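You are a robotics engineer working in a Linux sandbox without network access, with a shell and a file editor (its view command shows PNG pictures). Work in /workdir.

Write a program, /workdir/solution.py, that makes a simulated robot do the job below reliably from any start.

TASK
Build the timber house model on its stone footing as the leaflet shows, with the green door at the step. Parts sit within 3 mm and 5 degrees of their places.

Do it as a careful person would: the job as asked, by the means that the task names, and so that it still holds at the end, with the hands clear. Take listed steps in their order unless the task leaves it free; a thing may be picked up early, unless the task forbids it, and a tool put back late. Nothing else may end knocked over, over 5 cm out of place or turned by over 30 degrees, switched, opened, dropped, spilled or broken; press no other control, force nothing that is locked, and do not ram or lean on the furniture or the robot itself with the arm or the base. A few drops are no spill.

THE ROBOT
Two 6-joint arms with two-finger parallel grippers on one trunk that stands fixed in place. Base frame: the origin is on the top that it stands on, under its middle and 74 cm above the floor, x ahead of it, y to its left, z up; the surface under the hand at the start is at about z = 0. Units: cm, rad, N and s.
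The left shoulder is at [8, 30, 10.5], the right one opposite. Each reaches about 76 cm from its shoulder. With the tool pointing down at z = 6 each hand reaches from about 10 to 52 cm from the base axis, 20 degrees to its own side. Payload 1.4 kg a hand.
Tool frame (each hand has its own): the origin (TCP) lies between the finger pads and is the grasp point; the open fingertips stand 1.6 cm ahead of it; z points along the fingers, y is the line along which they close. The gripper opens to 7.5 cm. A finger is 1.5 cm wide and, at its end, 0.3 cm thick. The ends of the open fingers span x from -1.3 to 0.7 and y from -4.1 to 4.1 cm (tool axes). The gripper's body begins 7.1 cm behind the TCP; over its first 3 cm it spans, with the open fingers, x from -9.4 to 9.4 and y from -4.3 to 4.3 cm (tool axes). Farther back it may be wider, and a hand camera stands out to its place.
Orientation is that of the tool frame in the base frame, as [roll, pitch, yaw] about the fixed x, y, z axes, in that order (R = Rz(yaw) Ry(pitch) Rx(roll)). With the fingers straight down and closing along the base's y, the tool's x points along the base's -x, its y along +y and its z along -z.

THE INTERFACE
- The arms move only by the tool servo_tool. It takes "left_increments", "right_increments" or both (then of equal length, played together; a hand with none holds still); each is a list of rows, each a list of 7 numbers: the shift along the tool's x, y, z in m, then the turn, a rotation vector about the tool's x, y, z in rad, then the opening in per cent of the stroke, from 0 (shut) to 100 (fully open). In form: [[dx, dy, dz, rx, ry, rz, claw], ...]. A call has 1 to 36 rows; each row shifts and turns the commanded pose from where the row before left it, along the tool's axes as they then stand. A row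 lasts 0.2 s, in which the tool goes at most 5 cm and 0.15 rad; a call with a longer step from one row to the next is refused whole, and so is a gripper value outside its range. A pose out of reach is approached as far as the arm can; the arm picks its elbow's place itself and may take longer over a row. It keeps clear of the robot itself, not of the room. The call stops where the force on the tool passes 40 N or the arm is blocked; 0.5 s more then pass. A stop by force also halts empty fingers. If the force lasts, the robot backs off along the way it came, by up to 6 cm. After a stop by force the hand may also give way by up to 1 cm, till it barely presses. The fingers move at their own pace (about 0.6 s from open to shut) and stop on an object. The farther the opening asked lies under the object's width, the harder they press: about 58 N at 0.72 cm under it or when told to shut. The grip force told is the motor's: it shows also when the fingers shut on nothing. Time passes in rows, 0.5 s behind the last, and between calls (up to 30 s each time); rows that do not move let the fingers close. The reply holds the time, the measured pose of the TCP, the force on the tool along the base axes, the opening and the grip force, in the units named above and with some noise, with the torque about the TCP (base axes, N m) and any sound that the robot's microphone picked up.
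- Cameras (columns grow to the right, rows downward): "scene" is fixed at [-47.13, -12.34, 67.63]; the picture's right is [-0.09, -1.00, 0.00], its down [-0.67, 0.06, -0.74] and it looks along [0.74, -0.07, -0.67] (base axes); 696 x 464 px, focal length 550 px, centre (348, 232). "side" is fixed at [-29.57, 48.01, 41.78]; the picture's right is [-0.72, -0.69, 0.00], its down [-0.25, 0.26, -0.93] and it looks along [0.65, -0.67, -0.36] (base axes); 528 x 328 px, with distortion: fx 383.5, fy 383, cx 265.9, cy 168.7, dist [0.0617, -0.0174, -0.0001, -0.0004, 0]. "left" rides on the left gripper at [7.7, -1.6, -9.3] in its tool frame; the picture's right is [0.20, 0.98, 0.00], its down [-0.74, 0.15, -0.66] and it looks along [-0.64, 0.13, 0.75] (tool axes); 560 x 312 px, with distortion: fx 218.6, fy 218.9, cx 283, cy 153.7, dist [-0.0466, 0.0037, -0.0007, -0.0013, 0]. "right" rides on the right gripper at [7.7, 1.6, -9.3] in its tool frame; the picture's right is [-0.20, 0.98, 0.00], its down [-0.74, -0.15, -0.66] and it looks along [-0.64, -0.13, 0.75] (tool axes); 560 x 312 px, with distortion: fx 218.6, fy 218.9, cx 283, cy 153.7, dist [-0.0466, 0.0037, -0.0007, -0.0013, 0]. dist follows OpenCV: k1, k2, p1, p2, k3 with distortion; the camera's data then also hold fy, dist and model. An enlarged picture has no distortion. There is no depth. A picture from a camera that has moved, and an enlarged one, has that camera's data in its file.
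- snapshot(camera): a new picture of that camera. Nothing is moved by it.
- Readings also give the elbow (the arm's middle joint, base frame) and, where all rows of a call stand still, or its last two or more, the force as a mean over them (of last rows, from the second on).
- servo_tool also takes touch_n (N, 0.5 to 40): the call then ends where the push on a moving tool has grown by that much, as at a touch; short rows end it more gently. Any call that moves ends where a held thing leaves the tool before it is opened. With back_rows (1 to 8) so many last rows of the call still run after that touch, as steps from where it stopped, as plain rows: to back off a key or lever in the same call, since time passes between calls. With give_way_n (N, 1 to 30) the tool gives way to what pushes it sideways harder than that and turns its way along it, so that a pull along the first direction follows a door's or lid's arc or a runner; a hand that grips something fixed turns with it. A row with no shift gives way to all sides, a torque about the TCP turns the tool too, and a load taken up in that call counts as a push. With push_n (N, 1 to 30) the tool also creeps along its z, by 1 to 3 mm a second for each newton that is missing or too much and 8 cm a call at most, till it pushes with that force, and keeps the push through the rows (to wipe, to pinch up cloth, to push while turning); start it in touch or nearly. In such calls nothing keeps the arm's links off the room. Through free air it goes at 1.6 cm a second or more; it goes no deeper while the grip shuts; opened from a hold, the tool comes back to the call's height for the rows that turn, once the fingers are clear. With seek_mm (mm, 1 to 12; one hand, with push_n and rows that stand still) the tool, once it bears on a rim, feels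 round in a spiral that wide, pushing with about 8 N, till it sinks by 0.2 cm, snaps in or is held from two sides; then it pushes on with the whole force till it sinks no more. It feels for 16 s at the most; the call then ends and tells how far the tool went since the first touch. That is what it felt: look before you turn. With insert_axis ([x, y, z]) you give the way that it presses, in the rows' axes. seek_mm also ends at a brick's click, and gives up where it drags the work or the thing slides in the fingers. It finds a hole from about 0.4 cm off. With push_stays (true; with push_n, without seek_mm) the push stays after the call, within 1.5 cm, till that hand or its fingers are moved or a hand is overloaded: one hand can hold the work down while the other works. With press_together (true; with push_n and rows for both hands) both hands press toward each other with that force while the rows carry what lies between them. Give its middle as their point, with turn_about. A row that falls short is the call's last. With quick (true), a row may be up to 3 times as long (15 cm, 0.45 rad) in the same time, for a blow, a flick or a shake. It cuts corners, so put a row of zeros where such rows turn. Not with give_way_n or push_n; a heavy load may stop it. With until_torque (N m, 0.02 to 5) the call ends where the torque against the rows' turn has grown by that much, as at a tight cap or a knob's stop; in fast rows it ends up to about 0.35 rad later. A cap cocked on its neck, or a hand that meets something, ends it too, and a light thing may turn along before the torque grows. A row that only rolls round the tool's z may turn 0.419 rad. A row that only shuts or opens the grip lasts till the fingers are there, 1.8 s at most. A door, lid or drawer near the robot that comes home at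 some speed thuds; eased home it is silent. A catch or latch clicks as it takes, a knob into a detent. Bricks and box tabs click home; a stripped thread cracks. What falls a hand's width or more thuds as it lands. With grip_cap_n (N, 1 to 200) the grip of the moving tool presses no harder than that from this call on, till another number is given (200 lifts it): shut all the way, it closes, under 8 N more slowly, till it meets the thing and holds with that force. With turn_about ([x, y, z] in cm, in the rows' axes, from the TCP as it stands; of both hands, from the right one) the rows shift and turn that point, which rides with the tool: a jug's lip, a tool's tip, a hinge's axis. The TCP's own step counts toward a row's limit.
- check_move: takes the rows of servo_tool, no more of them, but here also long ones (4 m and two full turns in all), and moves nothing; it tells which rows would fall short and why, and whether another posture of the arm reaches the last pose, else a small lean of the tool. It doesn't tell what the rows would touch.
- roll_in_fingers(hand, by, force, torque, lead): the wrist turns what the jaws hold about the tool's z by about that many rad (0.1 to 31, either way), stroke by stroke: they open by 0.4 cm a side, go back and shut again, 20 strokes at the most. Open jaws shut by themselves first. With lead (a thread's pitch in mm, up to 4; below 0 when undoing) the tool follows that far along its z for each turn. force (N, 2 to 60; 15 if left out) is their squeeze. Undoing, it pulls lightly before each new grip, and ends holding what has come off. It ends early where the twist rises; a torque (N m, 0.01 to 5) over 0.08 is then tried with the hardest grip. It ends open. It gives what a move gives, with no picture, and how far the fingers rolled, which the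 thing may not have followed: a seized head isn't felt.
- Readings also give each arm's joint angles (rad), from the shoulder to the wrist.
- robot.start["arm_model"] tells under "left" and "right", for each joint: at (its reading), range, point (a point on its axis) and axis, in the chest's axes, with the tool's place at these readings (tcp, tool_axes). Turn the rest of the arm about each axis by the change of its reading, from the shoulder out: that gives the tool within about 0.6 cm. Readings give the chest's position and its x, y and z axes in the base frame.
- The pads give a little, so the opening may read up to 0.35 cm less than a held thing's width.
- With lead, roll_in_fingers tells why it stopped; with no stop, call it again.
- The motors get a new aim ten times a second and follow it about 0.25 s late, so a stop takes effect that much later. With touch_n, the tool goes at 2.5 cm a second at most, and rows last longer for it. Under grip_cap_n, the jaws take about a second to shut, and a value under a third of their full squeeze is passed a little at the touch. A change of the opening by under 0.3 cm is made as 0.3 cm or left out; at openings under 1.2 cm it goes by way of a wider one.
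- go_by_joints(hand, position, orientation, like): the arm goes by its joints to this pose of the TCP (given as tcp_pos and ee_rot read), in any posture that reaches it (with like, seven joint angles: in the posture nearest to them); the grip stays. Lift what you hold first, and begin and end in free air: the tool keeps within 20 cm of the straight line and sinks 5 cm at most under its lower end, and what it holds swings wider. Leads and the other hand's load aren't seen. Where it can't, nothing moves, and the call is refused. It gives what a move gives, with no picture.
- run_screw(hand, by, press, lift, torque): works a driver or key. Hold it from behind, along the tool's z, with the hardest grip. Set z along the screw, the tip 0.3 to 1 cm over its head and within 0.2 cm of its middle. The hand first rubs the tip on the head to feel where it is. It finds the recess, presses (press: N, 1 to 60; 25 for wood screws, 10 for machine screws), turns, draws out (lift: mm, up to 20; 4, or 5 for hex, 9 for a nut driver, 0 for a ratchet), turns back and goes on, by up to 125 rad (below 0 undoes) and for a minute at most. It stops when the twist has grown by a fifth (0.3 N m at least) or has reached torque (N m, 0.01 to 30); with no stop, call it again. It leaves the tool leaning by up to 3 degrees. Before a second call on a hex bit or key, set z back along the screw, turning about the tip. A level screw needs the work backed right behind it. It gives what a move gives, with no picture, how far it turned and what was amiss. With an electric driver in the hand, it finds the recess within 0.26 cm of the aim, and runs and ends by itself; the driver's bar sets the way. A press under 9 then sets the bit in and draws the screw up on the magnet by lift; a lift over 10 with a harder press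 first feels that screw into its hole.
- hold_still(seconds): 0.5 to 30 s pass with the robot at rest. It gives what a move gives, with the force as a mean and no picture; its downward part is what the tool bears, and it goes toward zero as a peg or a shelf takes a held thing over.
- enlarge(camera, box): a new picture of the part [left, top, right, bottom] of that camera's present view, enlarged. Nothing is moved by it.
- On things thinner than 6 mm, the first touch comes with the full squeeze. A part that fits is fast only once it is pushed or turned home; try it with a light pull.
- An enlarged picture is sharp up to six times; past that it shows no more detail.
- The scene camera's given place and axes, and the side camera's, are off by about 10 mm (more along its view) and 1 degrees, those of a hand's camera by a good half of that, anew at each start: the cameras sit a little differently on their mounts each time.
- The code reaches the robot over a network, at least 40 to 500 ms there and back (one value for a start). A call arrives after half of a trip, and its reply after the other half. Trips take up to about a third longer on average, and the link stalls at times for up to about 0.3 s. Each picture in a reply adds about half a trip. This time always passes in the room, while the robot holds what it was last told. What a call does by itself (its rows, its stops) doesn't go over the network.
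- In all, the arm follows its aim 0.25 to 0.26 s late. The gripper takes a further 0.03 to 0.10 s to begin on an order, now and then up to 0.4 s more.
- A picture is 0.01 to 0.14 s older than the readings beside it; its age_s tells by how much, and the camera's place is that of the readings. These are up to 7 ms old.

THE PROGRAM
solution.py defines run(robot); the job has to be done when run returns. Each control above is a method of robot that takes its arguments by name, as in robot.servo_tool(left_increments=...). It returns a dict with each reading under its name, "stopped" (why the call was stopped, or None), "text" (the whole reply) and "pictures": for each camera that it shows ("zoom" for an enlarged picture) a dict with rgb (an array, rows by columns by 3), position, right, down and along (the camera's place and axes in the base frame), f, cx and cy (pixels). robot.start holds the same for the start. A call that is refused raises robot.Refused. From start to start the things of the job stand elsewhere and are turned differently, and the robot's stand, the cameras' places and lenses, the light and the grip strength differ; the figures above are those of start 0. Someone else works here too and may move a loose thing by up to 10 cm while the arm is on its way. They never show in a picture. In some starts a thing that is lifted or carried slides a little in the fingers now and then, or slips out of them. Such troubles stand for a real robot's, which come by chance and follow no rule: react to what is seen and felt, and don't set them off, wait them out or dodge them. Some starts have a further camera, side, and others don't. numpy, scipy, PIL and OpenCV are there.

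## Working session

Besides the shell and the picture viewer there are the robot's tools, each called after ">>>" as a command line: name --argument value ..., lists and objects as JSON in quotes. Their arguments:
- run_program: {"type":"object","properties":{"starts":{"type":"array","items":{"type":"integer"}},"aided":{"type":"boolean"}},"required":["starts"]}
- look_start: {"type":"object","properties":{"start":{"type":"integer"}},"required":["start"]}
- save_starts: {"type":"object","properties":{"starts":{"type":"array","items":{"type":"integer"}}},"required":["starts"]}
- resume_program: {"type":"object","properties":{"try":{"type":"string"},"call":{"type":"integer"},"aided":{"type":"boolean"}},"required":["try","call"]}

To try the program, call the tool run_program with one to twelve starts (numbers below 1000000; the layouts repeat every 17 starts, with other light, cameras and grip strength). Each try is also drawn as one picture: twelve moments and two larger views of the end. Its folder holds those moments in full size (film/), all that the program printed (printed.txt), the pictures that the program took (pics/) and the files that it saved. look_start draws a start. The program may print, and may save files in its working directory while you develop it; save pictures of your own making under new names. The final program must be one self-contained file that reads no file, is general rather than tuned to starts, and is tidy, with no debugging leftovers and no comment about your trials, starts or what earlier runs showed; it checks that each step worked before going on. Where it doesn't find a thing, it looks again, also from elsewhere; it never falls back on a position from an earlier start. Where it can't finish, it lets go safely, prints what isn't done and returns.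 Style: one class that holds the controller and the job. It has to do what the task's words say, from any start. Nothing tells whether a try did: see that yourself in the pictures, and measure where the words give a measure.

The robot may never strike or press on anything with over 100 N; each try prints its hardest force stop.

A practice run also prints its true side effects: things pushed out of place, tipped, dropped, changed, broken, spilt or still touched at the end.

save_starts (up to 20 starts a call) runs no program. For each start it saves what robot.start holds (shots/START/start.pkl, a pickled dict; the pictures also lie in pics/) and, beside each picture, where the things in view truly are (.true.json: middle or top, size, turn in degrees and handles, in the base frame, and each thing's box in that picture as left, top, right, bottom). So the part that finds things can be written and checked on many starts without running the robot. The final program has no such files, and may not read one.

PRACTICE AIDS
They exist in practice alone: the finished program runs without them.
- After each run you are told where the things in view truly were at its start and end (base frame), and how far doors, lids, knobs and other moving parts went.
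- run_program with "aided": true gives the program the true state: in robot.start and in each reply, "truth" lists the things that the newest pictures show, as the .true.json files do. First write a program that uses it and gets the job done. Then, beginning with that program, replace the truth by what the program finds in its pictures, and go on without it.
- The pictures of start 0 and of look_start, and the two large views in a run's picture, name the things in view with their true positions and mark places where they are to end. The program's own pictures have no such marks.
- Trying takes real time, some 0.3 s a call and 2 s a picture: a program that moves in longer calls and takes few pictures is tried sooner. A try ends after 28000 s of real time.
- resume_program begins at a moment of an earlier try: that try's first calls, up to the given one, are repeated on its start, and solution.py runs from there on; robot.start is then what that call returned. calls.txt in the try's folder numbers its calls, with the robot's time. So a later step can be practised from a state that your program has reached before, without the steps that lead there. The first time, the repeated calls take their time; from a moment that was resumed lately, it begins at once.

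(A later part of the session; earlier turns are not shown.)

```bash
cd /workdir && cat src/c_filter.py src/d_move.py
```

```text
# ---------------------------------------------------------------- the builder

# Spreads of a pose: x, y, z in cm, then turns about these axes.
ON_TABLE = np.array([0.5, 0.5, 0.002, 1e-4, 1e-4, 0.1])
IN_SLOT = np.array([0.4, 0.03, 0.01, 0.01, 0.001, 0.008])
IN_HAND = np.array([0.15, 0.03, 0.15, 0.012, 0.03, 0.012])
SLID = np.array([0.35, 0.04, 0.35, 0.015, 0.09, 0.015])
SET_DOWN = np.array([0.1, 0.1, 0.1, 0.015, 0.015, 0.02])
FALLING = np.array([5, 5, 2, 1, 1, 1])
NOWHERE = shift(z=-500)
STOCK = {"footing": 1, "roof": 1, "plate": 2, "ridge beam": 1, "leaflet": 1, "end wall": 2, "window wall": 1,
         "door wall": 1, "gable": 2, "post": 4, "chimney": 1}
SURE = 8  # support from the edges that leaves no doubt of a find


class HouseBuilder:
    def __init__(self, robot):
        self.robot = robot
        self.random = np.random.default_rng(0)
        self.cov = np.zeros((0, 0))
        self.things = []
        self.troubles = 0  # since the last move that went well
        self.stances = []  # those of earlier views that are still in use
        self.arms = [self.make_arm("left", 1), self.make_arm("right", -1)]
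        self.cameras = {arm.name: arm for arm in self.arms}
        for name in sorted(set(robot.start["pictures"]) & {"scene", "side"}):
            picture = robot.start["pictures"][name]
            self.cameras[name] = Record(
                name=name, errors=np.zeros(6), at=self.add_states([1, 1, 2, 0.018, 0.018, 0.018]), lens=picture,
                mount=frame([picture[axis] for axis in ("right", "down", "along")], picture["position"]))
        self.fixed = list(self.cameras.values())[2:]
        self.take_readings(robot.start, fresh=True)
        self.headroom = 26.5  # the hands stay this high until all things are found
        self.mark_bounds()

    def make_arm(self, name, side):
        expected, spread = np.concatenate(ARM_ERRORS, axis=1)
        mount = frame([[0.203 * side, 0.979, 0], [-0.739, 0.153 * side, -0.657], [-0.643, 0.134 * side, 0.754]],
                      (7.7, -1.6 * side, -9.3))
        return Record(name=name, side=side, shoulder=shift(6, 30 * side, 10.5), mount=mount, errors=expected,
                      at=self.add_states(spread), lens=self.robot.start["pictures"][name], claw=100, held=None,
                      grasp=None, stance=None, leads=[], sinks=[0])

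    # ------------------------------------------------------------ what is known, and how well

    def add_states(self, spread):
        at = slice(len(self.cov), len(self.cov) + len(spread))
        self.cov = block_diag(self.cov, np.diag(np.square(spread)))
        return at

    def add_thing(self, kind, pose=NOWHERE, spread=ON_TABLE):
        thing = Record(kind=kind, shape=SHAPES[kind], at=self.add_states(spread), sure=True, step=None, spots=[])
        self.things.append(thing)
        self.attach(thing, None, pose, spread)
        return thing

    def remove(self, item):
        """Strike a thing or a kept stance from the filter."""
        self.things = [t for t in self.things if t is not item]
        self.stances = [s for s in self.stances if s is not item]
        self.cov = np.delete(np.delete(self.cov, item.at, 0), item.at, 1)
        for later in self.things + self.stances:
            if later.at.start > item.at.start:
                later.at = slice(later.at.start - 6, later.at.stop - 6)

    def keep(self, view):
        """Keep a view for use after its arm has moved on: it gets small errors of its own."""
        view.stance = Record(**vars(view.stance), errors=np.zeros(6), at=self.add_states([0.12] * 3 + [0.003] * 3))
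        self.stances.append(view.stance)
        return view

    def discard(self, views):
        for view in views:
            if view.stance:
                self.remove(view.stance)

    def attach(self, thing, parent, pose, spread):
        """From now on the thing goes with the parent: the table (None), another thing or an arm."""
        thing.parent, thing.local, thing.spread = parent, pose, spread
        thing.pivot = shift(*TIP) if hasattr(parent, "shoulder") else shift(*pose[:3, 3])
        self.cov[thing.at, :] = self.cov[:, thing.at] = 0
        self.doubt(thing, spread)

    def doubt(self, thing, spread):
        self.cov[thing.at, thing.at] += np.diag(np.square(spread))

    def belief(self):
        return (self.cov.copy(), [(c, c.errors.copy()) for c in [*self.cameras.values(), *self.stances]],
                [(t, vars(t).copy()) for t in self.things])

    def restore(self, belief):
        self.cov = belief[0].copy()
        for camera, errors in belief[1]:
            camera.errors = errors.copy()
        for thing, fields in belief[2]:
            vars(thing).update(fields)

    def correct(self, change):
        for camera in [*self.cameras.values(), *self.stances]:
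            camera.errors = camera.errors + change[camera.at]
        for thing in self.things:
            thing.local = thing.pivot @ from_twist(change[thing.at]) @ inv(thing.pivot) @ thing.local

    def take_readings(self, reply, fresh=False):
        """Note how the arms stand; fresh, where that is also what they are told to hold."""
        for arm in self.arms:
            pose = shift(*reply[arm.name + "_tcp_pos"])
            pose[:3, :3] = Rotation.from_euler("xyz", reply[arm.name + "_ee_rot"]).as_matrix()
            read = inverse(inv(arm.shoulder) @ pose)
            if fresh is True or fresh is arm:
                arm.aim, arm.command = read, forward(read)
            if arm.stance:
                self.forget(arm, np.abs(read - arm.stance.read).max() / 0.15)
            arm.stance = Record(read=read, torque=gravity_torques(read), gap=reply[arm.name + "_finger_gap"],
                                lag=np.clip(read - arm.aim, -1.3 * FRICTION, 1.3 * FRICTION))
            arm.force = np.array(reply[arm.name + "_force"])

    def forget(self, arm, amount):
        """The small errors that follow no rule change as the arm moves."""
        rest, kept = np.arange(18, 24), np.exp(-amount)
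        arm.errors[rest] *= kept
        rest += arm.at.start
        self.cov[rest, :] *= kept
        self.cov[:, rest] *= kept
        self.cov[rest, rest] += (1 - kept ** 2) * np.square(ARM_ERRORS[3][1])

    def shoulder(self, arm):
        return arm.shoulder @ from_twist(arm.errors[24:30])

    def angles(self, arm, stance=None):
        """The true joint angles."""
        stance = stance or arm.stance
        zero, sag, play, rest = arm.errors[:24].reshape(4, 6)
        return stance.read + zero + sag * stance.torque + play * stance.lag + rest

    def locate(self, item, stance=None):
        """The pose of a thing or an arm's tool, and its twist for each of the filter's numbers."""
        slopes = np.zeros((6, len(self.cov)))
        if item is None:
            return np.eye(4), slopes
        if hasattr(item, "shoulder"):
            stance, shoulder = stance or item.stance, self.shoulder(item)
            links = shoulder @ link_poses(self.angles(item, stance))
            axes = links[range(6), :3, JOINT_AXES]
            twists = np.vstack([np.cross(links[:, :3, 3], axes).T, axes.T])
            slopes[:, item.at][:, :30] = np.hstack([twists, twists * stance.torque, twists * stance.lag, twists,
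                                                    adjoint(shoulder)])
            return links[5] @ TCP, slopes
        pose, slopes = self.locate(item.parent)
        slopes[:, item.at] = adjoint(pose @ item.pivot)
        return pose @ item.local, slopes

    def pose(self, item):
        return self.locate(item)[0]

    def viewpoint(self, camera, stance=None):
        pose, slopes = self.locate(camera if hasattr(camera, "shoulder") else None, stance)
        pose = pose @ camera.mount @ from_twist(camera.errors[-6:])
        slopes[:, camera.at][:, -6:] = adjoint(pose)
        if hasattr(stance, "errors"):
            pose = pose @ from_twist(stance.errors)
            slopes[:, stance.at] = adjoint(pose)
        return pose, slopes

    def vagueness(self, slopes, point):
        """The spread along each axis of a point that moves with these slopes."""
        moves = slopes[:3] + np.cross(slopes[3:].T, point).T
        return np.sqrt(((moves @ self.cov) * moves).sum(1))

    def all_but(self, things):
        return [thing for thing in self.things if not any(thing is other for other in things)]

    def scene(self, without=(), seen_from=np.eye(4)):
        return [(thing.shape, inv(seen_from) @ self.pose(thing)) for thing in self.all_but(without)]

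    def balls(self, arm, angles, gap):
        """Centres and radii of the balls that make up an arm, fingers first."""
        links = self.shoulder(arm) @ link_poses(angles)
        lens = arm.mount @ from_twist(arm.errors[-6:]) @ [0, 0, -1.2, 1]
        finger = FINGER_BALLS + [0, gap / 2, 0, 0]
        hand = np.vstack([finger, finger * [1, -1, 1, 1], [*lens[:3], 2.1], HAND_BALLS])
        groups = [(links[..., 5, :, :] @ TCP, hand)]
        groups += [(links[..., k, :, :], np.array(LINK_BALLS[k])) for k in range(4, -1, -1)]
        return (np.concatenate([apply(pose, balls[:, :3]) for pose, balls in groups], -2),
                np.concatenate([balls[:, 3] for _, balls in groups]))

    def standing_balls(self, arm):
        return np.column_stack(self.balls(arm, self.angles(arm), arm.stance.gap))

    # ------------------------------------------------------------ seeing

    def make_view(self, camera, picture, balls=None):
        view = Record(camera=camera, stance=getattr(camera, "stance", None), rgb=picture["rgb"],
                      focal=picture["f"], centre=np.array([picture["cx"], picture["cy"]]) - 0.5)
        if balls is None:
            balls = np.vstack([STAND_BALLS] + [self.standing_balls(arm) for arm in self.arms])
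        balls[:, :3] = apply(inv(self.viewpoint(camera)[0]), balls[:, :3])
        view.robot_depth = ball_depths(view, balls)
        return view

    def pixel_slopes(self, view, points, directions, owners):
        """How points (camera frame) of things move in the picture along directions, for each filter number."""
        pose, own = self.viewpoint(view.camera, view.stance)
        push = np.c_[directions, -(directions * points[:, :2]).sum(1) / points[:, 2]] * view.focal / points[:, 2:]
        push = push @ pose[:3, :3].T
        wrench = np.c_[push, np.cross(apply(pose, points), push)]
        slopes = np.zeros((len(points), len(self.cov)))
        for index in set(owners):
            slopes[owners == index] = wrench[owners == index] @ (self.locate(self.things[index])[1] - own)
        return slopes

    def evidence(self, view, wanted, cov):
        """The edges of the wanted things in a view, at a scale that suits the doubt."""
        pose = self.viewpoint(view.camera, view.stance)[0]
        scene = self.scene(seen_from=pose)
        coarse = 1.0
        while True:
            edges = edge_points(view, scene, wanted, coarse)
            if len(edges.points) < 4:
                return None
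            slopes = self.pixel_slopes(view, edges.points, edges.normals, edges.thing) / coarse
            doubt = np.percentile(np.sqrt(((slopes @ cov) * slopes).sum(1)), 90)
            if doubt < 0.4 * REACH or coarse > 1:
                break
            coarse = min(doubt / (0.35 * REACH), 4)
        likeness, places = edge_profiles(view, edges, coarse)
        grounded = (apply(pose, edges.points)[:, 2] < 0.15) & (edges.paints.min(1) < 0)
        noise = 0.35 ** 2 + (0.012 * view.focal / coarse / edges.points[:, 2]) ** 2
        plain = edges.paints[:, 0] != edges.paints[:, 1]
        return Record(slopes=slopes, likeness=likeness, places=places, thing=edges.thing,
                      weights=edges.weights * np.where(grounded, 0.3, 1), noise=noise * np.where(grounded, 4, 1),
                      telling=np.where(plain, 1, 0.4), coarse=np.full(len(slopes), coarse))

    def fit(self, views, things=None):
        """Fit the things and the cameras to the views.

        Each thing is left with .shown, how much of its edges should show, and .match, the share that does.
        """
        wanted = [k for k, t in enumerate(self.things) if things is None or any(t is w for w in things)]
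        for index in wanted:
            self.things[index].shown = self.things[index].match = 0.0
        prior, cov, moved = inv(self.cov), self.cov, np.zeros(len(self.cov))
        for attempt in range(5):
            found = [e for e in (self.evidence(view, wanted, cov) for view in views) if e]
            if not found:
                return
            edges = Record(**{key: np.concatenate([vars(e)[key] for e in found]) for key in vars(found[0])})
            step = self.search(edges, cov)
            rows = np.arange(len(edges.slopes))
            for gate in (2.5, 1.8, 1.3, 1.1, 1.1):
                gate = gate * np.sqrt(edges.noise + 0.88)
                misses = edges.places - (edges.slopes @ step)[:, None]
                scores = edges.likeness * np.exp(-0.5 * (misses / gate[:, None]) ** 2)
                nearest = scores.argmax(1)
                weights = edges.weights * scores[rows, nearest] / edges.noise
                weights /= 1 + misses[rows, nearest] ** 2 / (4 * edges.noise)
                gained = edges.slopes.T @ (weights[:, None] * edges.slopes)
                step = np.linalg.solve(prior + gained,
                                       edges.slopes.T @ (weights * edges.places[rows, nearest]) - prior @ moved)
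            self.correct(step)
            moved += step
            cov = inv(prior + gained / 4)
            if np.abs(edges.slopes @ step).max() < 3 and edges.coarse.max() == 1:
                break
        cov = inv(prior + gained)
        self.cov = (cov + cov.T) / 2
        hits = [np.minimum(2 * (edges.likeness * np.exp(-0.5 * ((misses - aside) / gate[:, None]) ** 2)).max(1), 1)
                for aside in (0, -10, -5, 5, 10)]
        chance = 0.8 * np.mean(hits[1:], axis=0)
        for index in wanted:
            weights = edges.weights * edges.telling * (edges.thing == index)
            thing = self.things[index]
            thing.shown = weights @ (1 - chance)
            thing.match = weights @ (hits[0] - chance) / max(thing.shown, 1e-6)

    def search(self, edges, cov):
        """A first guess at the correction, where the doubt spans more than a pixel or so."""
        root = np.linalg.cholesky((cov + cov.T) / 2)
        pick = slice(None, None, 1 + len(edges.slopes) // 500)
        modes, weights = edges.slopes[pick] @ root, edges.weights[pick] * pick.step
        power, ways = np.linalg.eigh(modes.T @ (weights[:, None] * modes))
        ways = ways[:, power > 15][:, -14:]
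        if not ways.size:
            return np.zeros(len(cov))
        return root @ ways @ best_shifts(modes @ ways, edges.likeness[pick], weights, self.random)

    # ------------------------------------------------------------ moving

    def play(self, arm, aims, **options):
        """Send the arm through these joint aims, a row each."""
        if np.isnan(aims).any():
            raise RuntimeError(f"the {arm.name} arm does not reach")
        poses = forward(np.array(aims))
        for start in range(0, len(poses), 36):
            rows, command = [], arm.command
            for pose in poses[start:start + 36]:
                step = (to_twist(inv(command) @ pose) / ROW_UNITS).round(4)
                command = command @ from_twist(step * ROW_UNITS)
                rows.append([*step.tolist(), float(arm.claw)])
            reply = self.robot.servo_tool(**{arm.name + "_increments": rows}, **options)
            arm.command, arm.aim = command, inverse(command)
            self.take_readings(reply, fresh=arm if reply["stopped"] else False)
            if reply["stopped"]:
                raise RuntimeError(f"the {arm.name} arm was stopped: {reply['stopped']}")
            if arm.held and arm.stance.gap < EMPTY:
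                raise RuntimeError(f"the {arm.held.kind} has slipped out")

    def paced(self, arm, corners, pace=1.0):
        """Aims along straight joint moves through the corners, easing in and out."""
        corners = [arm.aim, *corners]
        path = np.vstack([np.linspace(a, b, 24, endpoint=False) for a, b in zip(corners, corners[1:])] + corners[-1:])
        poses = forward(path)
        steps = inv(poses[:-1]) @ poses[1:]
        effort = np.maximum(np.linalg.norm(steps[:, :3, 3], axis=1) / 3.6,
                            Rotation.from_matrix(steps[:, :3, :3]).magnitude() / 0.12)
        effort = np.r_[0, np.cumsum(effort / pace + 1e-9)]
        speeds = np.r_[0.25, 0.6, np.ones(int(effort[-1])), 0.6, 0.25]
        marks = np.cumsum(speeds) / speeds.sum() * effort[-1]
        return np.column_stack([np.interp(marks, effort, joint) for joint in path.T])

    def solve(self, arm, poses):
        """Angles for tool poses. Where the wrist does not bend so far, the tool leans out about its low end."""
        poses = inv(self.shoulder(arm)) @ poses
        pivot = arm.held.local[:3, 3] if arm.held else TIP
        for _ in range(7):
            angles = inverse(poses)
            excess = np.nan_to_num(self.readings_for(arm, angles)[..., 3] - UPPER[3] + 0.05).clip(0)
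            if excess.max() < 1e-3:
                break
            hinge = shift(*np.moveaxis(poses @ [*pivot, 1], -1, 0)[:3]) @ turn(2, np.nan_to_num(angles[..., 0]))
            poses = hinge @ turn(1, -0.7 * excess) @ inv(hinge) @ poses
        return angles

    def readings_for(self, arm, angles):
        zero, sag, _, rest = arm.errors[:24].reshape(4, 6)
        return angles - zero - sag * gravity_torques(angles) - rest

    def set_gap(self, arm, gap, **options):
        arm.claw = float(np.clip(100 * gap / STROKE, 0, 100))
        self.play(arm, [arm.aim] * 2, **options)

    def other(self, arm):
        return self.arms[arm is self.arms[0]]

    def clearance(self, arm, angles, gap, scene, load=None, alone=False):
        """For each row of angles, the least room around the arm and its load (points in the tool's frame)."""
        centres, radii = self.balls(arm, angles, gap)
        radii = radii + 0.5 * (np.arange(len(radii)) >= 2 * len(FINGER_BALLS))
        own, own_radii = centres[:, -8:], radii[-8:]
        centres, radii = centres[:, :-2], radii[:-2]
        if load is not None:
            centres = np.concatenate([apply(self.shoulder(arm) @ forward(angles), load), centres], 1)
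            radii = np.r_[np.zeros(len(load)), radii]
        fixed = STAND_BALLS
        if not alone:
            other = self.other(arm)
            fixed = np.vstack([fixed] + [self.standing_balls(other)[3::2] + [0, 0, -sink, 1] for sink in other.sinks])
        to_fixed = (cdist(centres.reshape(-1, 3), fixed[:, :3]) - fixed[:, 3]).min(1).reshape(centres.shape[:2])
        room = np.minimum(distance(scene, centres), to_fixed)
        hand = centres[:, :-15]
        room[:, :-15] = np.minimum.reduce([
            room[:, :-15], hand[..., 2] - self.headroom,
            (np.linalg.norm(hand[:, :, None] - own[:, None], axis=-1) - own_radii).min(-1),
            -(hand[..., :2] @ self.bounds[:, :2].T + self.bounds[:, 2]).max(-1)])
        above_table = (centres[..., 2] - radii).min(1)
        return np.minimum((room - radii).min(1), np.where(above_table < 1, 4 * above_table, above_table + 3))

    def mark_bounds(self):
        """Nothing is known of the room, so the hands keep near the robot and the things of the job."""
        points = [(x, y) for x in (0, 42) for y in (-30, 30)]
        points += [p for shape, pose in self.scene() for p in apply(pose, shape.corners)[:, :2]]
        self.bounds = ConvexHull(points).equations - [0, 0, OVERHANG]

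    def room_to_move(self, arm, angles):
        """The clearance of the arm as it now is, with what it holds."""
        load = arm.held and apply(arm.held.local, arm.held.shape.skin)
        return self.clearance(arm, angles, arm.stance.gap, self.scene([arm.held]), load)

    def postures(self, arm, count):
        """Random joint angles that hold the hand over the table."""
        angles = self.random.uniform([-0.8, -0.7, 0.6, 0.4, -1.1, -1.95], [2.2, 0.9, 2.2, 1.5, 1.1, 1.95], (30000, 6))
        angles[:, 0] *= -arm.side
        angles = angles[np.abs(angles[:, 1:4].sum(1) - 2.6) < 0.9]
        tools = (self.shoulder(arm) @ forward(angles))[:, :3, 3]
        over = (tools[:, 2] > self.headroom + 4) & (tools[:, :2] @ self.bounds[:, :2].T + self.bounds[:, 2] < -4).all(1)
        angles = angles[over][:count]
        return angles[joint_room(angles) > 0.04]

    def route(self, arm, goal):
        """Corners of a free way to the goal's angles, or None. Near its ends it may be as tight as they are."""
        ends = np.array([self.angles(arm), goal])
        tight = np.minimum(self.room_to_move(arm, ends) - 0.25, MARGIN)

        def free(a, b):
            way = np.linspace(a, b, 3 + int(np.abs(b - a) @ LEVERS / 2.5))
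            margin = np.minimum((tight + 0.1 * np.abs(way[:, None] - ends) @ LEVERS).min(1), MARGIN)
            return joint_room(way).min() > min(0, *joint_room(ends)) - 0.01 and (self.room_to_move(arm, way) >= margin).all()

        if free(*ends):
            return [goal]
        raised = [ends - [0, lean, lift, -lean - lift, 0, 0] * np.array([1, 1, 1, tip, 1, 1])
                  for lean in (0, 0.15, 0.4) for lift in (-0.1, 0.1, 0.3, 0.6) for tip in (0, 1)]
        nodes = np.vstack(raised + [self.postures(arm, 350), [PARKED]])
        nodes = nodes[joint_room(nodes) > 0.02]
        nodes = np.vstack([ends, nodes[self.room_to_move(arm, nodes) > MARGIN]])
        costs, tried = cdist(nodes * LEVERS, nodes * LEVERS) ** 1.15 + 6, set()
        for _ in range(250):
            before = dijkstra(costs, indices=1, return_predecessors=True)[1]
            if before[0] < 0:
                break
            path = [0]
            while path[-1] != 1:
                path.append(before[path[-1]])
            for a, b in zip(path, path[1:]):
                if (a, b) not in tried and not free(nodes[a], nodes[b]):
                    costs[a, b] = costs[b, a] = np.inf
                    break
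                tried.add((a, b))
            else:
                return list(nodes[path[1:]])
        return None

    def travel(self, arm, goal, pace=1.0):
        if np.isnan(goal).any():
            raise RuntimeError(f"the {arm.name} arm does not reach")
        if np.abs(goal - self.angles(arm)).max() < 0.03:
            return
        corners = self.route(arm, goal)
        if corners is None:
            raise RuntimeError(f"the {arm.name} arm has no free way")
        arm.leads = []
        self.play(arm, self.paced(arm, self.readings_for(arm, np.array(corners)), pace))

    def make_way(self, arm, angles):
        """Park the other arm where it leaves this one room at these angles."""
        other = self.other(arm)
        needed = self.balls(arm, angles, STROKE)[0].reshape(-1, 3)
        choices = PARKED + np.outer([0, 0.35, 0.7], [other.side, 0, 0, 0, 0, 0])
        room = [min(cdist(centres, needed).min(), 18) for centres in self.balls(other, choices, 0)[0]]
        self.travel(other, choices[np.argmax(room * (self.room_to_move(other, choices) > MARGIN))])

    def unfold(self, arm):
        """Draw the hand straight back from where it starts, then raise it."""
        arm.claw = 0.0
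        step = to_twist(inv(arm.command) @ forward(PARKED + [0, 0.2, 0.4, 0, 0, 0]))
        line = inverse(np.array([arm.command @ from_twist(step * share) for share in np.linspace(0.2, 1, 5)]))
        self.play(arm, self.paced(arm, [*line, PARKED]))

    def aims_for(self, arm, poses, ways):
        """The aims that bring the tool to these poses when the joints come moving these ways."""
        lead = LEAD_BIAS + ways * LEAD
        for earlier, seen in arm.leads[-4:]:
            lead = lead + (earlier == ways) * (seen - lead) * 0.5
        return self.readings_for(arm, self.solve(arm, poses)) + (1 + arm.errors[12:18]) * lead

    def plumb(self, arm, goal):
        """Move the tool straight up or down to the goal."""
        height = self.pose(arm)[2, 3] - goal[2, 3]
        shares = np.linspace(0, 1, 4 + int(abs(height) / 0.7))
        way = shift(z=height * (1 - shares) ** 1.3) @ goal
        ways = np.sign(np.gradient(self.solve(arm, way), axis=0))
        aims = np.where(SIDEWAYS, arm.aim, self.aims_for(arm, way, ways))[1:]
        self.play(arm, aims, **({"touch_n": TOUCH_FORCE} if height > 0 else {}))

    def withdraw(self, arm, least=0):
        """Raise the hand straight up by so much at least, and on till it is clear of things."""
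        poses = shift(z=least + np.arange(16)) @ self.pose(arm)
        angles = self.solve(arm, poses)
        angles = angles[np.minimum.accumulate(joint_room(self.readings_for(arm, angles))) > -0.05]
        best = 0
        if len(angles):
            room = np.minimum(self.room_to_move(arm, angles), 1.5)
            best = np.argmax(room - 0.02 * np.arange(len(room)) - 9 * (np.minimum.accumulate(room) < room[0] - 0.5))
        if least + best:
            self.plumb(arm, poses[best])

    def steer(self, arm, goal, points, tolerance, tries=6):
        """Come down onto the goal from just above, anew till the points (tool frame) are level with their places.

        The joints stick, so small corrections fail; each joint backs off and comes again from the same side.
        """
        wanted = self.solve(arm, goal)
        climb = self.solve(arm, shift(z=1.2) @ goal) - wanted
        if np.isnan(climb).any():
            raise RuntimeError(f"the {arm.name} arm does not reach")
        ways = np.where(SIDEWAYS, 1, -np.sign(climb))
        climb = np.where(SIDEWAYS, 0, -ways * np.maximum(np.abs(climb), 3.5 * LEAD))

        def miss(joints):
            angles = np.where(joints, self.angles(arm), wanted)
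            offsets = apply(self.shoulder(arm) @ forward(angles), points) - apply(goal, points)
            return np.linalg.norm(offsets * [1, 1, 0.3], axis=1).max()

        for attempt in range(tries):
            if arm.leads and miss(True) < tolerance * (1 + 0.15 * attempt):
                break
            #print('      steer', attempt, round(miss(True),2), round(miss(SIDEWAYS),2), ((self.angles(arm)-wanted)*1000).round(0))  # DEBUG
            again = SIDEWAYS & np.array([not arm.leads or miss(joint) > 0.4 * tolerance for joint in np.eye(6, dtype=bool)])
            aim = np.where(SIDEWAYS & ~again, arm.aim, self.aims_for(arm, goal, ways))
            back = again * 4 * LEAD
            rows = [np.where(SIDEWAYS, arm.aim, aim + climb)] if np.abs(aim - arm.aim).max() < 0.05 else []
            rows += list(self.paced(arm, [aim + climb - back])) if not rows else []
            rows += [aim + climb - back * share for share in ((1, 1, 0.5, 0.2, 0) if again.any() else (0,))]
            rows += [aim + climb * share for share in (0.7, 0.4, 0.2, 0.07, 0)]
            self.play(arm, rows)
            arm.leads.append((ways * (again | ~SIDEWAYS), arm.aim - arm.stance.read))
        print('      steered', round(miss(True),2), ((self.angles(arm)-wanted)*1000).round(0))  # DEBUG
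```

```bash
cd /workdir && cat src/e_find.py && sed -n 338,352p src/a_math.py
```

```text
    # ------------------------------------------------------------ looking

    def enlarge(self, camera, area):
        reply = self.robot.enlarge(camera=camera.name, box=[int(round(side)) for side in area])
        return self.make_view(camera, reply["pictures"]["zoom"])

    def overview(self, camera):
        return self.enlarge(camera, (0, 0, *camera.lens["rgb"].shape[1::-1]))

    def close_ups(self, points, cameras, border=1.0):
        """Enlarged views of the points, from those of the cameras that have some of them in sight."""
        views = []
        for camera in cameras:
            view = self.make_view(camera, camera.lens)
            seen = apply(inv(self.viewpoint(camera)[0]), points)
            seen = seen[in_sight(view, seen, 8)]
            if len(seen) < 3:
                continue
            size, bulge = np.array(view.rgb.shape[1::-1]), camera.lens.get("dist", [0])[0]
            pixels = project(view, seen) - view.centre
            pixels = view.centre + pixels * (1 + bulge * (pixels ** 2).sum(1, keepdims=True) / view.focal ** 2)
            share = ((np.ptp(pixels, axis=0) + 2 * border * view.focal / seen[:, 2].mean()) / size).max()
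            half = size / 2 * np.clip(share, 1 / 5.5, 1)
            middle = np.clip((pixels.min(0) + pixels.max(0)) / 2, half, size - half)
            views.append(self.enlarge(camera, (*(middle - half), *(middle + half))))
        return views

    def outline(self, thing):
        return apply(self.pose(thing), thing.shape.skin)

    def face(self, arm, points, others=(), without=(), elevation=50):
        """Move the arm to where its camera sees the points from near, and not as the other eyes do."""
        middle = points.mean(0)

        def worth(eyes):
            ways = unit(eyes - middle)
            value = np.exp(-((np.arcsin(ways[:, 2]) / DEG - elevation) / 35) ** 2)
            value *= np.minimum((14 + np.ptp(points, axis=0).max() / 2) / np.linalg.norm(eyes - middle, axis=1), 1)
            for eye in others:
                value *= 1.03 - (ways @ unit(eye - middle)).clip(0) ** 3
            return value[:, None]

        angles = self.vantage(arm, points[::1 + len(points) // 40], worth, without)
        if angles is not None:
            self.travel(arm, angles)

    def eye(self, camera, stance=None):
        return self.viewpoint(camera, stance)[0][:3, 3]

    def vantage(self, arm, points, worth, without=()):
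        """Free joint angles from which the arm's camera sees the most of the points.

        worth(eyes) tells what a sight of each point from each of these places of the camera is worth.
        """
        angles = self.postures(arm, 4000)
        eyes = self.shoulder(arm) @ forward(angles) @ arm.mount @ from_twist(arm.errors[-6:])
        view = self.make_view(arm, arm.lens, self.standing_balls(arm)[:-15])
        seen = in_sight(view, apply(inv(eyes), points), 25) * worth(eyes[:, :3, 3])
        effort = np.abs(angles - arm.stance.read) @ LEVERS / 600
        best = np.argsort(-seen.sum(1) * (1 - effort))[:400]
        best = best[self.room_to_move(arm, angles[best]) > MARGIN + 1][:40]
        balls = np.vstack([STAND_BALLS, self.standing_balls(self.other(arm))])
        scene = self.scene(without)
        for k in best:
            eye = shift(*-eyes[k, :3, 3])
            rays, centres = apply(eye, points), apply(eye, balls[:, :3])
            along = np.clip(rays @ centres.T / (rays ** 2).sum(1, keepdims=True), 0, 0.97)
            seen[k] *= (np.linalg.norm(along[..., None] * rays[:, None] - centres, axis=2) > balls[:, 3]).all(1)
            seen[k] *= cast([(shape, eye @ pose) for shape, pose in scene], rays).depth > 0.97
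        for k in sorted(best, key=lambda k: -seen[k].sum() * (1 - effort[k]))[:4]:
            if seen[k].any() and self.route(arm, angles[k]):
                return angles[k]
        return None

    def scan(self, arm, views, points, count):
        """Add views from above that show the points where the views so far show them least."""
        def worth(eyes):
            offsets = eyes[:, None] - points
            alike = np.einsum("npk,vpk->nvp", unit(offsets), ways).clip(0) ** 4
            return np.minimum(40 / np.linalg.norm(offsets, axis=2), 1) ** 2 * unit(offsets)[..., 2] / (1 + 2 * (alike * seen).sum(1)) ** 2

        for _ in range(count):
            places = np.array([self.viewpoint(view.camera, view.stance)[0] for view in views])
            ways = unit(places[:, None, :3, 3] - points)
            seen = np.array([in_sight(view, apply(inv(place), points)) * (1 if view.camera is arm else 0.4)
                             for view, place in zip(views, places)])
            angles = self.vantage(arm, points, worth)
            if angles is not None:
                self.travel(arm, angles)
            views.append(self.keep(self.overview(arm)))
        self.travel(arm, PARKED)
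        return views[-count:]

    # ------------------------------------------------------------ finding the parts

    def candidates(self, group, views, rests, count, near=(25, 0), reach=65, without=()):
        """The likeliest (score, pose) of a group of (shape, pose) by its paints, within a square on the table."""
        shape = group[0][0]
        cell = max(0.4, shape.radius / 18)
        xs, ys = (middle + np.arange(-reach, reach, cell) for middle in near)
        ground = np.stack(np.meshgrid(xs, ys), -1)
        eyes = [self.viewpoint(view.camera, view.stance)[0] for view in views]
        evidence, found = {}, []

        def layer(height, paint):
            if paint not in evidence:
                evidence[paint] = [paint_evidence(view, paint, self.scene(without, eye)) for view, eye in zip(views, eyes)]
            cells, total = np.insert(ground, 2, height, axis=2).astype(np.float32), np.float32([0.05, 0.7])
            for view, eye, picture in zip(views, eyes, evidence[paint]):
                points = cv2.transform(cells, inv(eye)[:3])
                seen = cv2.remap(picture, project(view, points).astype(np.float32), None, cv2.INTER_LINEAR)
                total = total + seen * in_sight(view, points)[..., None]
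            return total[..., 0] / total[..., 1]

        bare = cv2.medianBlur(np.uint8(layer(0, GREY) > 0.25), 5)
        on_table = distance_transform_edt(distance_transform_edt(1 - bare) * cell < 10) * cell > 11.5
        for rest in rests:
            cuts = level_cuts([(member, rest @ pose) for member, pose in group], cell)
            layers = [(layer(height, paint), kernel) for height, paint, kernel in cuts]
            best, best_yaw = np.full(ground.shape[:2], -1.0), np.zeros(ground.shape[:2])
            for yaw in np.linspace(0, 2 * np.pi, 4 * int(3 + min(shape.radius, 9)), endpoint=False):
                spin = cv2.getRotationMatrix2D((len(layers[0][1]) // 2,) * 2, -yaw / DEG, 1)
                score = sum(cv2.filter2D(cut, -1, cv2.warpAffine(kernel, spin, kernel.shape)) for cut, kernel in layers)
                best_yaw[score > best] = yaw
                best = np.maximum(best, score)
            best *= np.maximum(on_table, 0.4 if len(views) > 1 else 1)
            rows, columns = np.nonzero((best == maximum_filter(best, 9)) & (best > 0.06))
            found += [(best[r, c], shift(xs[c], ys[r]) @ turn(2, best_yaw[r, c]) @ rest) for r, c in zip(rows, columns)]
        return sorted(found, key=lambda candidate: -candidate[0])[:count]

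    def anchor(self, thing, view, seen):
        """Take in that a view shows the thing roughly at this pose (camera frame)."""
        corners = box(*np.column_stack([thing.shape.low, thing.shape.high]).ravel())[1::2] * [0.7, 0.7, 1]
        expected = apply(inv(self.viewpoint(view.camera, view.stance)[0]) @ self.pose(thing), corners)
        miss = (project(view, apply(seen, corners)) - project(view, expected)).ravel()
        slopes = self.pixel_slopes(view, expected.repeat(2, 0), np.tile(np.eye(2), (4, 1)),
                                   np.full(8, [t is thing for t in self.things].index(True)))
        spread = slopes @ self.cov @ slopes.T + np.diag((0.9 * view.focal / expected[:, 2].repeat(2)) ** 2)
        if miss @ np.linalg.solve(spread, miss) > 35:
            return False
        gain = self.cov @ slopes.T @ inv(spread)
        self.correct(gain @ miss)
        self.cov -= gain @ spread @ gain.T
        return True

    def checked_fit(self, views, things=None, least=0.5):
        """A fit that is undone unless enough of the expected edges are then seen."""
        before = self.belief()
        self.fit(views, things)
        things = things or self.things
        shown = sum(t.shown for t in things)
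        if shown > 2 and sum(t.shown * t.match for t in things) > least * shown:
            return True
        self.restore(before)
        return False

    def family(self, thing):
        return [thing] + [t for t in self.things if t.parent is thing]

    def try_out(self, thing, guesses, views, spread=ON_TABLE, parent=None):
        """Take that one of the guesses at a thing, (kind, pose), which the views bear out best.

        Returns (support, pose) for each guess, the best first, or nothing where none holds.
        """
        before, outcomes = self.belief(), []
        for kind, pose in guesses:
            thing.kind, thing.shape = kind, SHAPES[kind]
            self.attach(thing, parent, pose, spread)
            self.fit(views, self.family(thing))
            outcomes.append((sum(t.shown * (t.match - 0.45) for t in self.family(thing)), thing.local, self.belief()))
            self.restore(before)
        outcomes.sort(key=lambda outcome: -outcome[0])
        self.last = outcomes and (round(float(outcomes[0][0]), 1), [(round(float(f['shown']), 1), round(float(f['match']), 2)) for t, f in outcomes[0][2][2] if t is thing])  # DEBUG
        if not outcomes or outcomes[0][0] < 1:
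            return []
        self.restore(outcomes[0][2])
        return [outcome[:2] for outcome in outcomes]

    def seek(self, thing, views, near=(25, 0), reach=65, rivals=()):
        """Look for a thing on the table by its paints, check the likeliest places by its edges, and give the support."""
        kind, middle = thing.kind, [*thing.shape.middle, 1]
        spread = ON_TABLE * [*[max(1, thing.shape.radius / 8)] * 2, 1, 1, 1, 1]
        group = [(member.shape, inv(self.pose(thing)) @ self.pose(member)) for member in self.family(thing)]
        found = self.candidates(group, views, [np.eye(4)] + fallen_rests(kind), 8, near, reach, self.family(thing))
        print(thing.kind, [(round(float(s),2), p[:2,3].round(1).tolist()) for s,p in found])  # DEBUG
        before, best, most = self.belief(), None, 0
        while found and most < SURE:
            here = [np.linalg.norm((pose - found[0][1]) @ middle) < 3.5 for _, pose in found]
            guesses = [(name, turned) for (_, pose), close in zip(found, here) if close
                       for name in (kind, *rivals) for turned in lookalikes(kind, pose)]
            found = [candidate for candidate, close in zip(found, here) if not close]
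            outcomes = self.try_out(thing, guesses, views, spread)
            print('      ', guesses[0][1][:2, 3].round(1), self.last)  # DEBUG
            if outcomes and thing.match < 0.8:  # perhaps only some of its edges have caught
                name, pose = thing.kind, thing.local
                nudges = np.vstack([np.zeros(6), 2 * spread * self.random.normal(size=(8, 6))])
                self.restore(before)
                outcomes = self.try_out(thing, [(name, nudged(pose, nudge)) for nudge in nudges], views, spread)
                print('         ', self.last)  # DEBUG
            if outcomes and outcomes[0][0] > most:
                most, best = outcomes[0][0], self.belief()
            self.restore(before)
        self.restore(best or before)
        thing.support = most  # DEBUG
        return most

    def study(self, thing):
        """Look at a thing closely from several sides, till it is plain where it is and which way round."""
        views, kind, thing.sure = [], thing.kind, False
        for _ in range(6):
            pose = self.pose(thing)
            arm = min(self.arms, key=lambda arm: np.linalg.norm((arm.shoulder - pose)[:2, 3]) + 99 * bool(arm.held)
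                      + 6 * sum(view.camera is arm for view in views))
            self.make_way(arm, self.angles(arm))
            self.face(arm, self.outline(thing), [self.eye(view.camera, view.stance) for view in views], [thing], 55)
            self.checked_fit([self.overview(arm)], [other for other in self.things if other.sure])
            views += [self.keep(view) for view in self.close_ups(self.outline(thing), [arm], 3.5)]
            if len(views) < 2:
                continue
            turns = range(0, 360, 30 if pose[2, 2] > 0.9 else 90) if kind == "post" and not thing.parent else [0]
            guesses = [(kind, thing.local @ turn(2, yaw * DEG)) for yaw in turns]
            outcomes = self.try_out(thing, guesses, views, thing.spread, thing.parent)
            rivals = [support for support, other in outcomes if angle_of(inv(other) @ outcomes[0][1]) > 1]
            print('   study', thing.kind, len(views), outcomes and round(outcomes[0][0], 1), np.round(rivals[:3], 1), round(thing.match, 2))  # DEBUG
            if outcomes and thing.match > 0.55:
                thing.sure = outcomes[0][0] > max([2, *rivals]) + 1.5
            elif not self.seek(thing, views, pose[:2, 3], 9) and len(views) > 2:
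                break
            if thing.sure:
                break
        self.discard(views)
        return thing.sure

    def find_again(self, thing):
        """Search ever wider round the place where a thing was last known to be."""
        last, views = self.pose(thing), [self.overview(camera) for camera in self.fixed]
        for reach in (12, 16, 28, 60):
            self.attach(thing, None, NOWHERE, ON_TABLE)
            ground = np.array([(x, y, 1) for x in np.linspace(-1, 1, 9) for y in np.linspace(-1, 1, 9)])
            ground = ground * [reach, reach, 1] + [*last[:2, 3], 0]
            for arm in self.arms:
                if not arm.held:
                    self.make_way(arm, self.angles(arm))
                    for view in self.scan(arm, views, ground, 2 + reach // 25):
                        self.checked_fit([view])
            if self.seek(thing, self.trusted(views), last[:2, 3], reach + thing.shape.radius) and self.study(thing):
                break
        self.discard(views)
        return thing.sure

    def review(self):
        """Make sure of the things that have not shown as expected."""
        for thing in self.things:
            if thing.sure or hasattr(thing.parent, "shoulder"):
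                continue
            print('REVIEW', thing.kind, self.pose(thing)[:3, 3].round(1))  # DEBUG
            former = (thing.parent, thing.local, thing.spread)
            tops = [self.outline(member)[:, 2].max() for member in self.family(thing) if thing.kind not in PARTS]
            self.headroom = max([LOOSE_HEIGHT, *tops])
            for arm in self.arms:
                self.withdraw(arm)
            found = (thing.spread is not FALLING and self.study(thing)) or self.find_again(thing)
            self.headroom = -np.inf
            print('   ->', found, self.pose(thing)[:3, 3].round(1), self.pose(thing)[2, :3].round(2))  # DEBUG
            if not found:
                self.attach(thing, *former)
                if thing.spread is FALLING:
                    raise RuntimeError(f"the {thing.kind} is not found")
            thing.sure = True
            self.mark_bounds()

    def footing_sightings(self, views):
        """(score, view, pose in the camera's frame) for each view that shows the footing, the best first."""
        group = [(SHAPES["footing"], np.eye(4))]
        return sorted(((score, view, inv(self.viewpoint(view.camera, view.stance)[0]) @ pose) for view in views
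                       for score, pose in self.candidates(group, [view], [np.eye(4)], 1, without=self.things)
                       if score > 0.22),
                      key=lambda sighting: -sighting[0])

    def register(self, views):
        """Bring the cameras into line with each other by the footing."""
        sightings = self.footing_sightings(views)
        if sightings and not self.things:
            _, view, seen = sightings[0]
            self.add_thing("footing", self.viewpoint(view.camera, view.stance)[0] @ seen, ON_TABLE * [8, 8, 1, 1, 1, 2])
        agreeing = [view for _, view, seen in sightings if self.anchor(self.things[0], view, seen)]
        fits = [self.checked_fit([view], self.things[:1]) for view in agreeing]
        print([round(float(s[0]),2) for s in sightings], [v.camera.name for v in agreeing], fits)  # DEBUG
        return sum(fits)

    def trusted(self, views):
        """The views whose camera's place is well known."""
        known = self.locate(next(thing for thing in self.things if thing.sure))[1]
        places = [self.viewpoint(view.camera, view.stance) for view in views]
        return [view for view, (eye, slopes) in zip(views, places)
                if self.vagueness(slopes - known, (eye @ [0, -10, 35, 1])[:3]).max() < 0.6]

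    def of_kind(self, kind):
        return [thing for thing in self.things if thing.kind == kind]

    def missing(self):
        return [kind for kind, number in STOCK.items() for _ in range(number - len(self.of_kind(kind)))]

    def find_new(self, kind, views):
        rivals = {"plate", "ridge beam"} & set(self.missing()) - {kind} if kind in ("plate", "ridge beam") else ()
        thing = self.add_thing(kind)
        support = self.seek(thing, views, rivals=rivals)
        if support:
            thing.sure = kind != "post" and (support >= SURE or kind not in PARTS)
            return thing
        self.remove(thing)
        return None

    def find_walls(self, views):
        if not self.of_kind("rack"):
            rack = self.find_new("full rack", views)
            if not rack:
                return
            rack.kind, rack.shape = "rack", SHAPES["rack"]
        rack = self.of_kind("rack")[0]
        for slot in SLOTS:
            kinds = sorted({kind for kind in self.missing() if kind.endswith("wall")})
            if kinds and not any(abs(wall.local[1, 3] - slot) < 1 for wall in self.family(rack)[1:]):
                wall = self.add_thing(kinds[0])
                if not self.try_out(wall, [(kind, shift(0, slot, 0.6)) for kind in kinds], views, IN_SLOT, rack):
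                    self.remove(wall)

    def find_missing(self, views):
        for kind in STOCK:
            if kind.endswith("wall"):
                if kind in self.missing():
                    self.find_walls(self.trusted(views))
            else:
                while kind in self.missing() and self.find_new(kind, self.trusted(views)):
                    pass

    def survey(self):
        """Look over the table from above until every part is found."""
        for arm in self.arms:
            self.unfold(arm)
        views = [self.overview(camera) for camera in self.fixed]
        ground = np.array([(x, y, 2.0) for x in range(-12, 70, 7) for y in range(-56, 57, 7)])
        middle = ground[np.linalg.norm(ground - [33, 0, 2], axis=1) < 25]
        for _ in range(4):
            for arm in self.arms:
                self.scan(arm, views, middle, 2)
            if len(self.footing_sightings(views)) > 1 and self.register(views):
                break
        else:
            raise RuntimeError("the footing is not found")
        corners = apply(self.pose(self.things[0]), block(11, 9, 2.1, 2.1)[::2])
        for arm in self.arms:
            self.register(self.scan(arm, views, corners, 2))
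        ground = ground[np.linalg.norm(ground - corners.mean(0), axis=1) < 48]
        for _ in range(4):
            above = shift(-6, 0, -45)
            ground = ground[cast(self.scene(seen_from=inv(above)), apply(above, ground)).depth > 0.9]
            for arm in self.arms:
                for view in self.scan(arm, views, ground, 4):
                    self.checked_fit([view])
            self.find_missing(views)
            self.mark_bounds()
            if self.of_kind("leaflet"):
                self.headroom = LOOSE_HEIGHT
                for thing in [thing for thing in self.things if not thing.sure]:
                    if not self.study(thing):
                        self.remove(thing)
            if not self.missing():
                break
        else:
            raise RuntimeError("not found: " + ", ".join(self.missing()))
        for view in views:
            if view.stance is None:
                self.checked_fit([view])
        self.discard(views)
        self.mark_bounds()
        self.headroom = -np.inf
    yaws = {"post": (0, 30, 60), "chimney": (0, 30, 60), "leaflet": (0, 180)}.get(kind, [0])
    if pose[2, 2] < 0.9:
        yaws = (0, 90, 180, 270) if kind == "end wall" else (0, 180)
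    middle = shift(*apply(pose, SHAPES[kind].middle[None])[0])
    return [middle @ turn(2, yaw * DEG) @ inv(middle) @ pose for yaw in yaws]


def cast(scene, rays):
    """Where rays from the origin first meet the scene, a list of (shape, pose)."""
    hit = Record(depth=np.full(len(rays), 1e3), paint=np.full(len(rays), -1), normal=np.zeros((len(rays), 3)))
    headings = unit(rays)
    for shape, pose in scene:
        middle = pose[:3, :3] @ shape.middle + pose[:3, 3]
        near = np.flatnonzero(middle @ middle - (headings @ middle) ** 2 < shape.radius ** 2)
        if not len(near):
```

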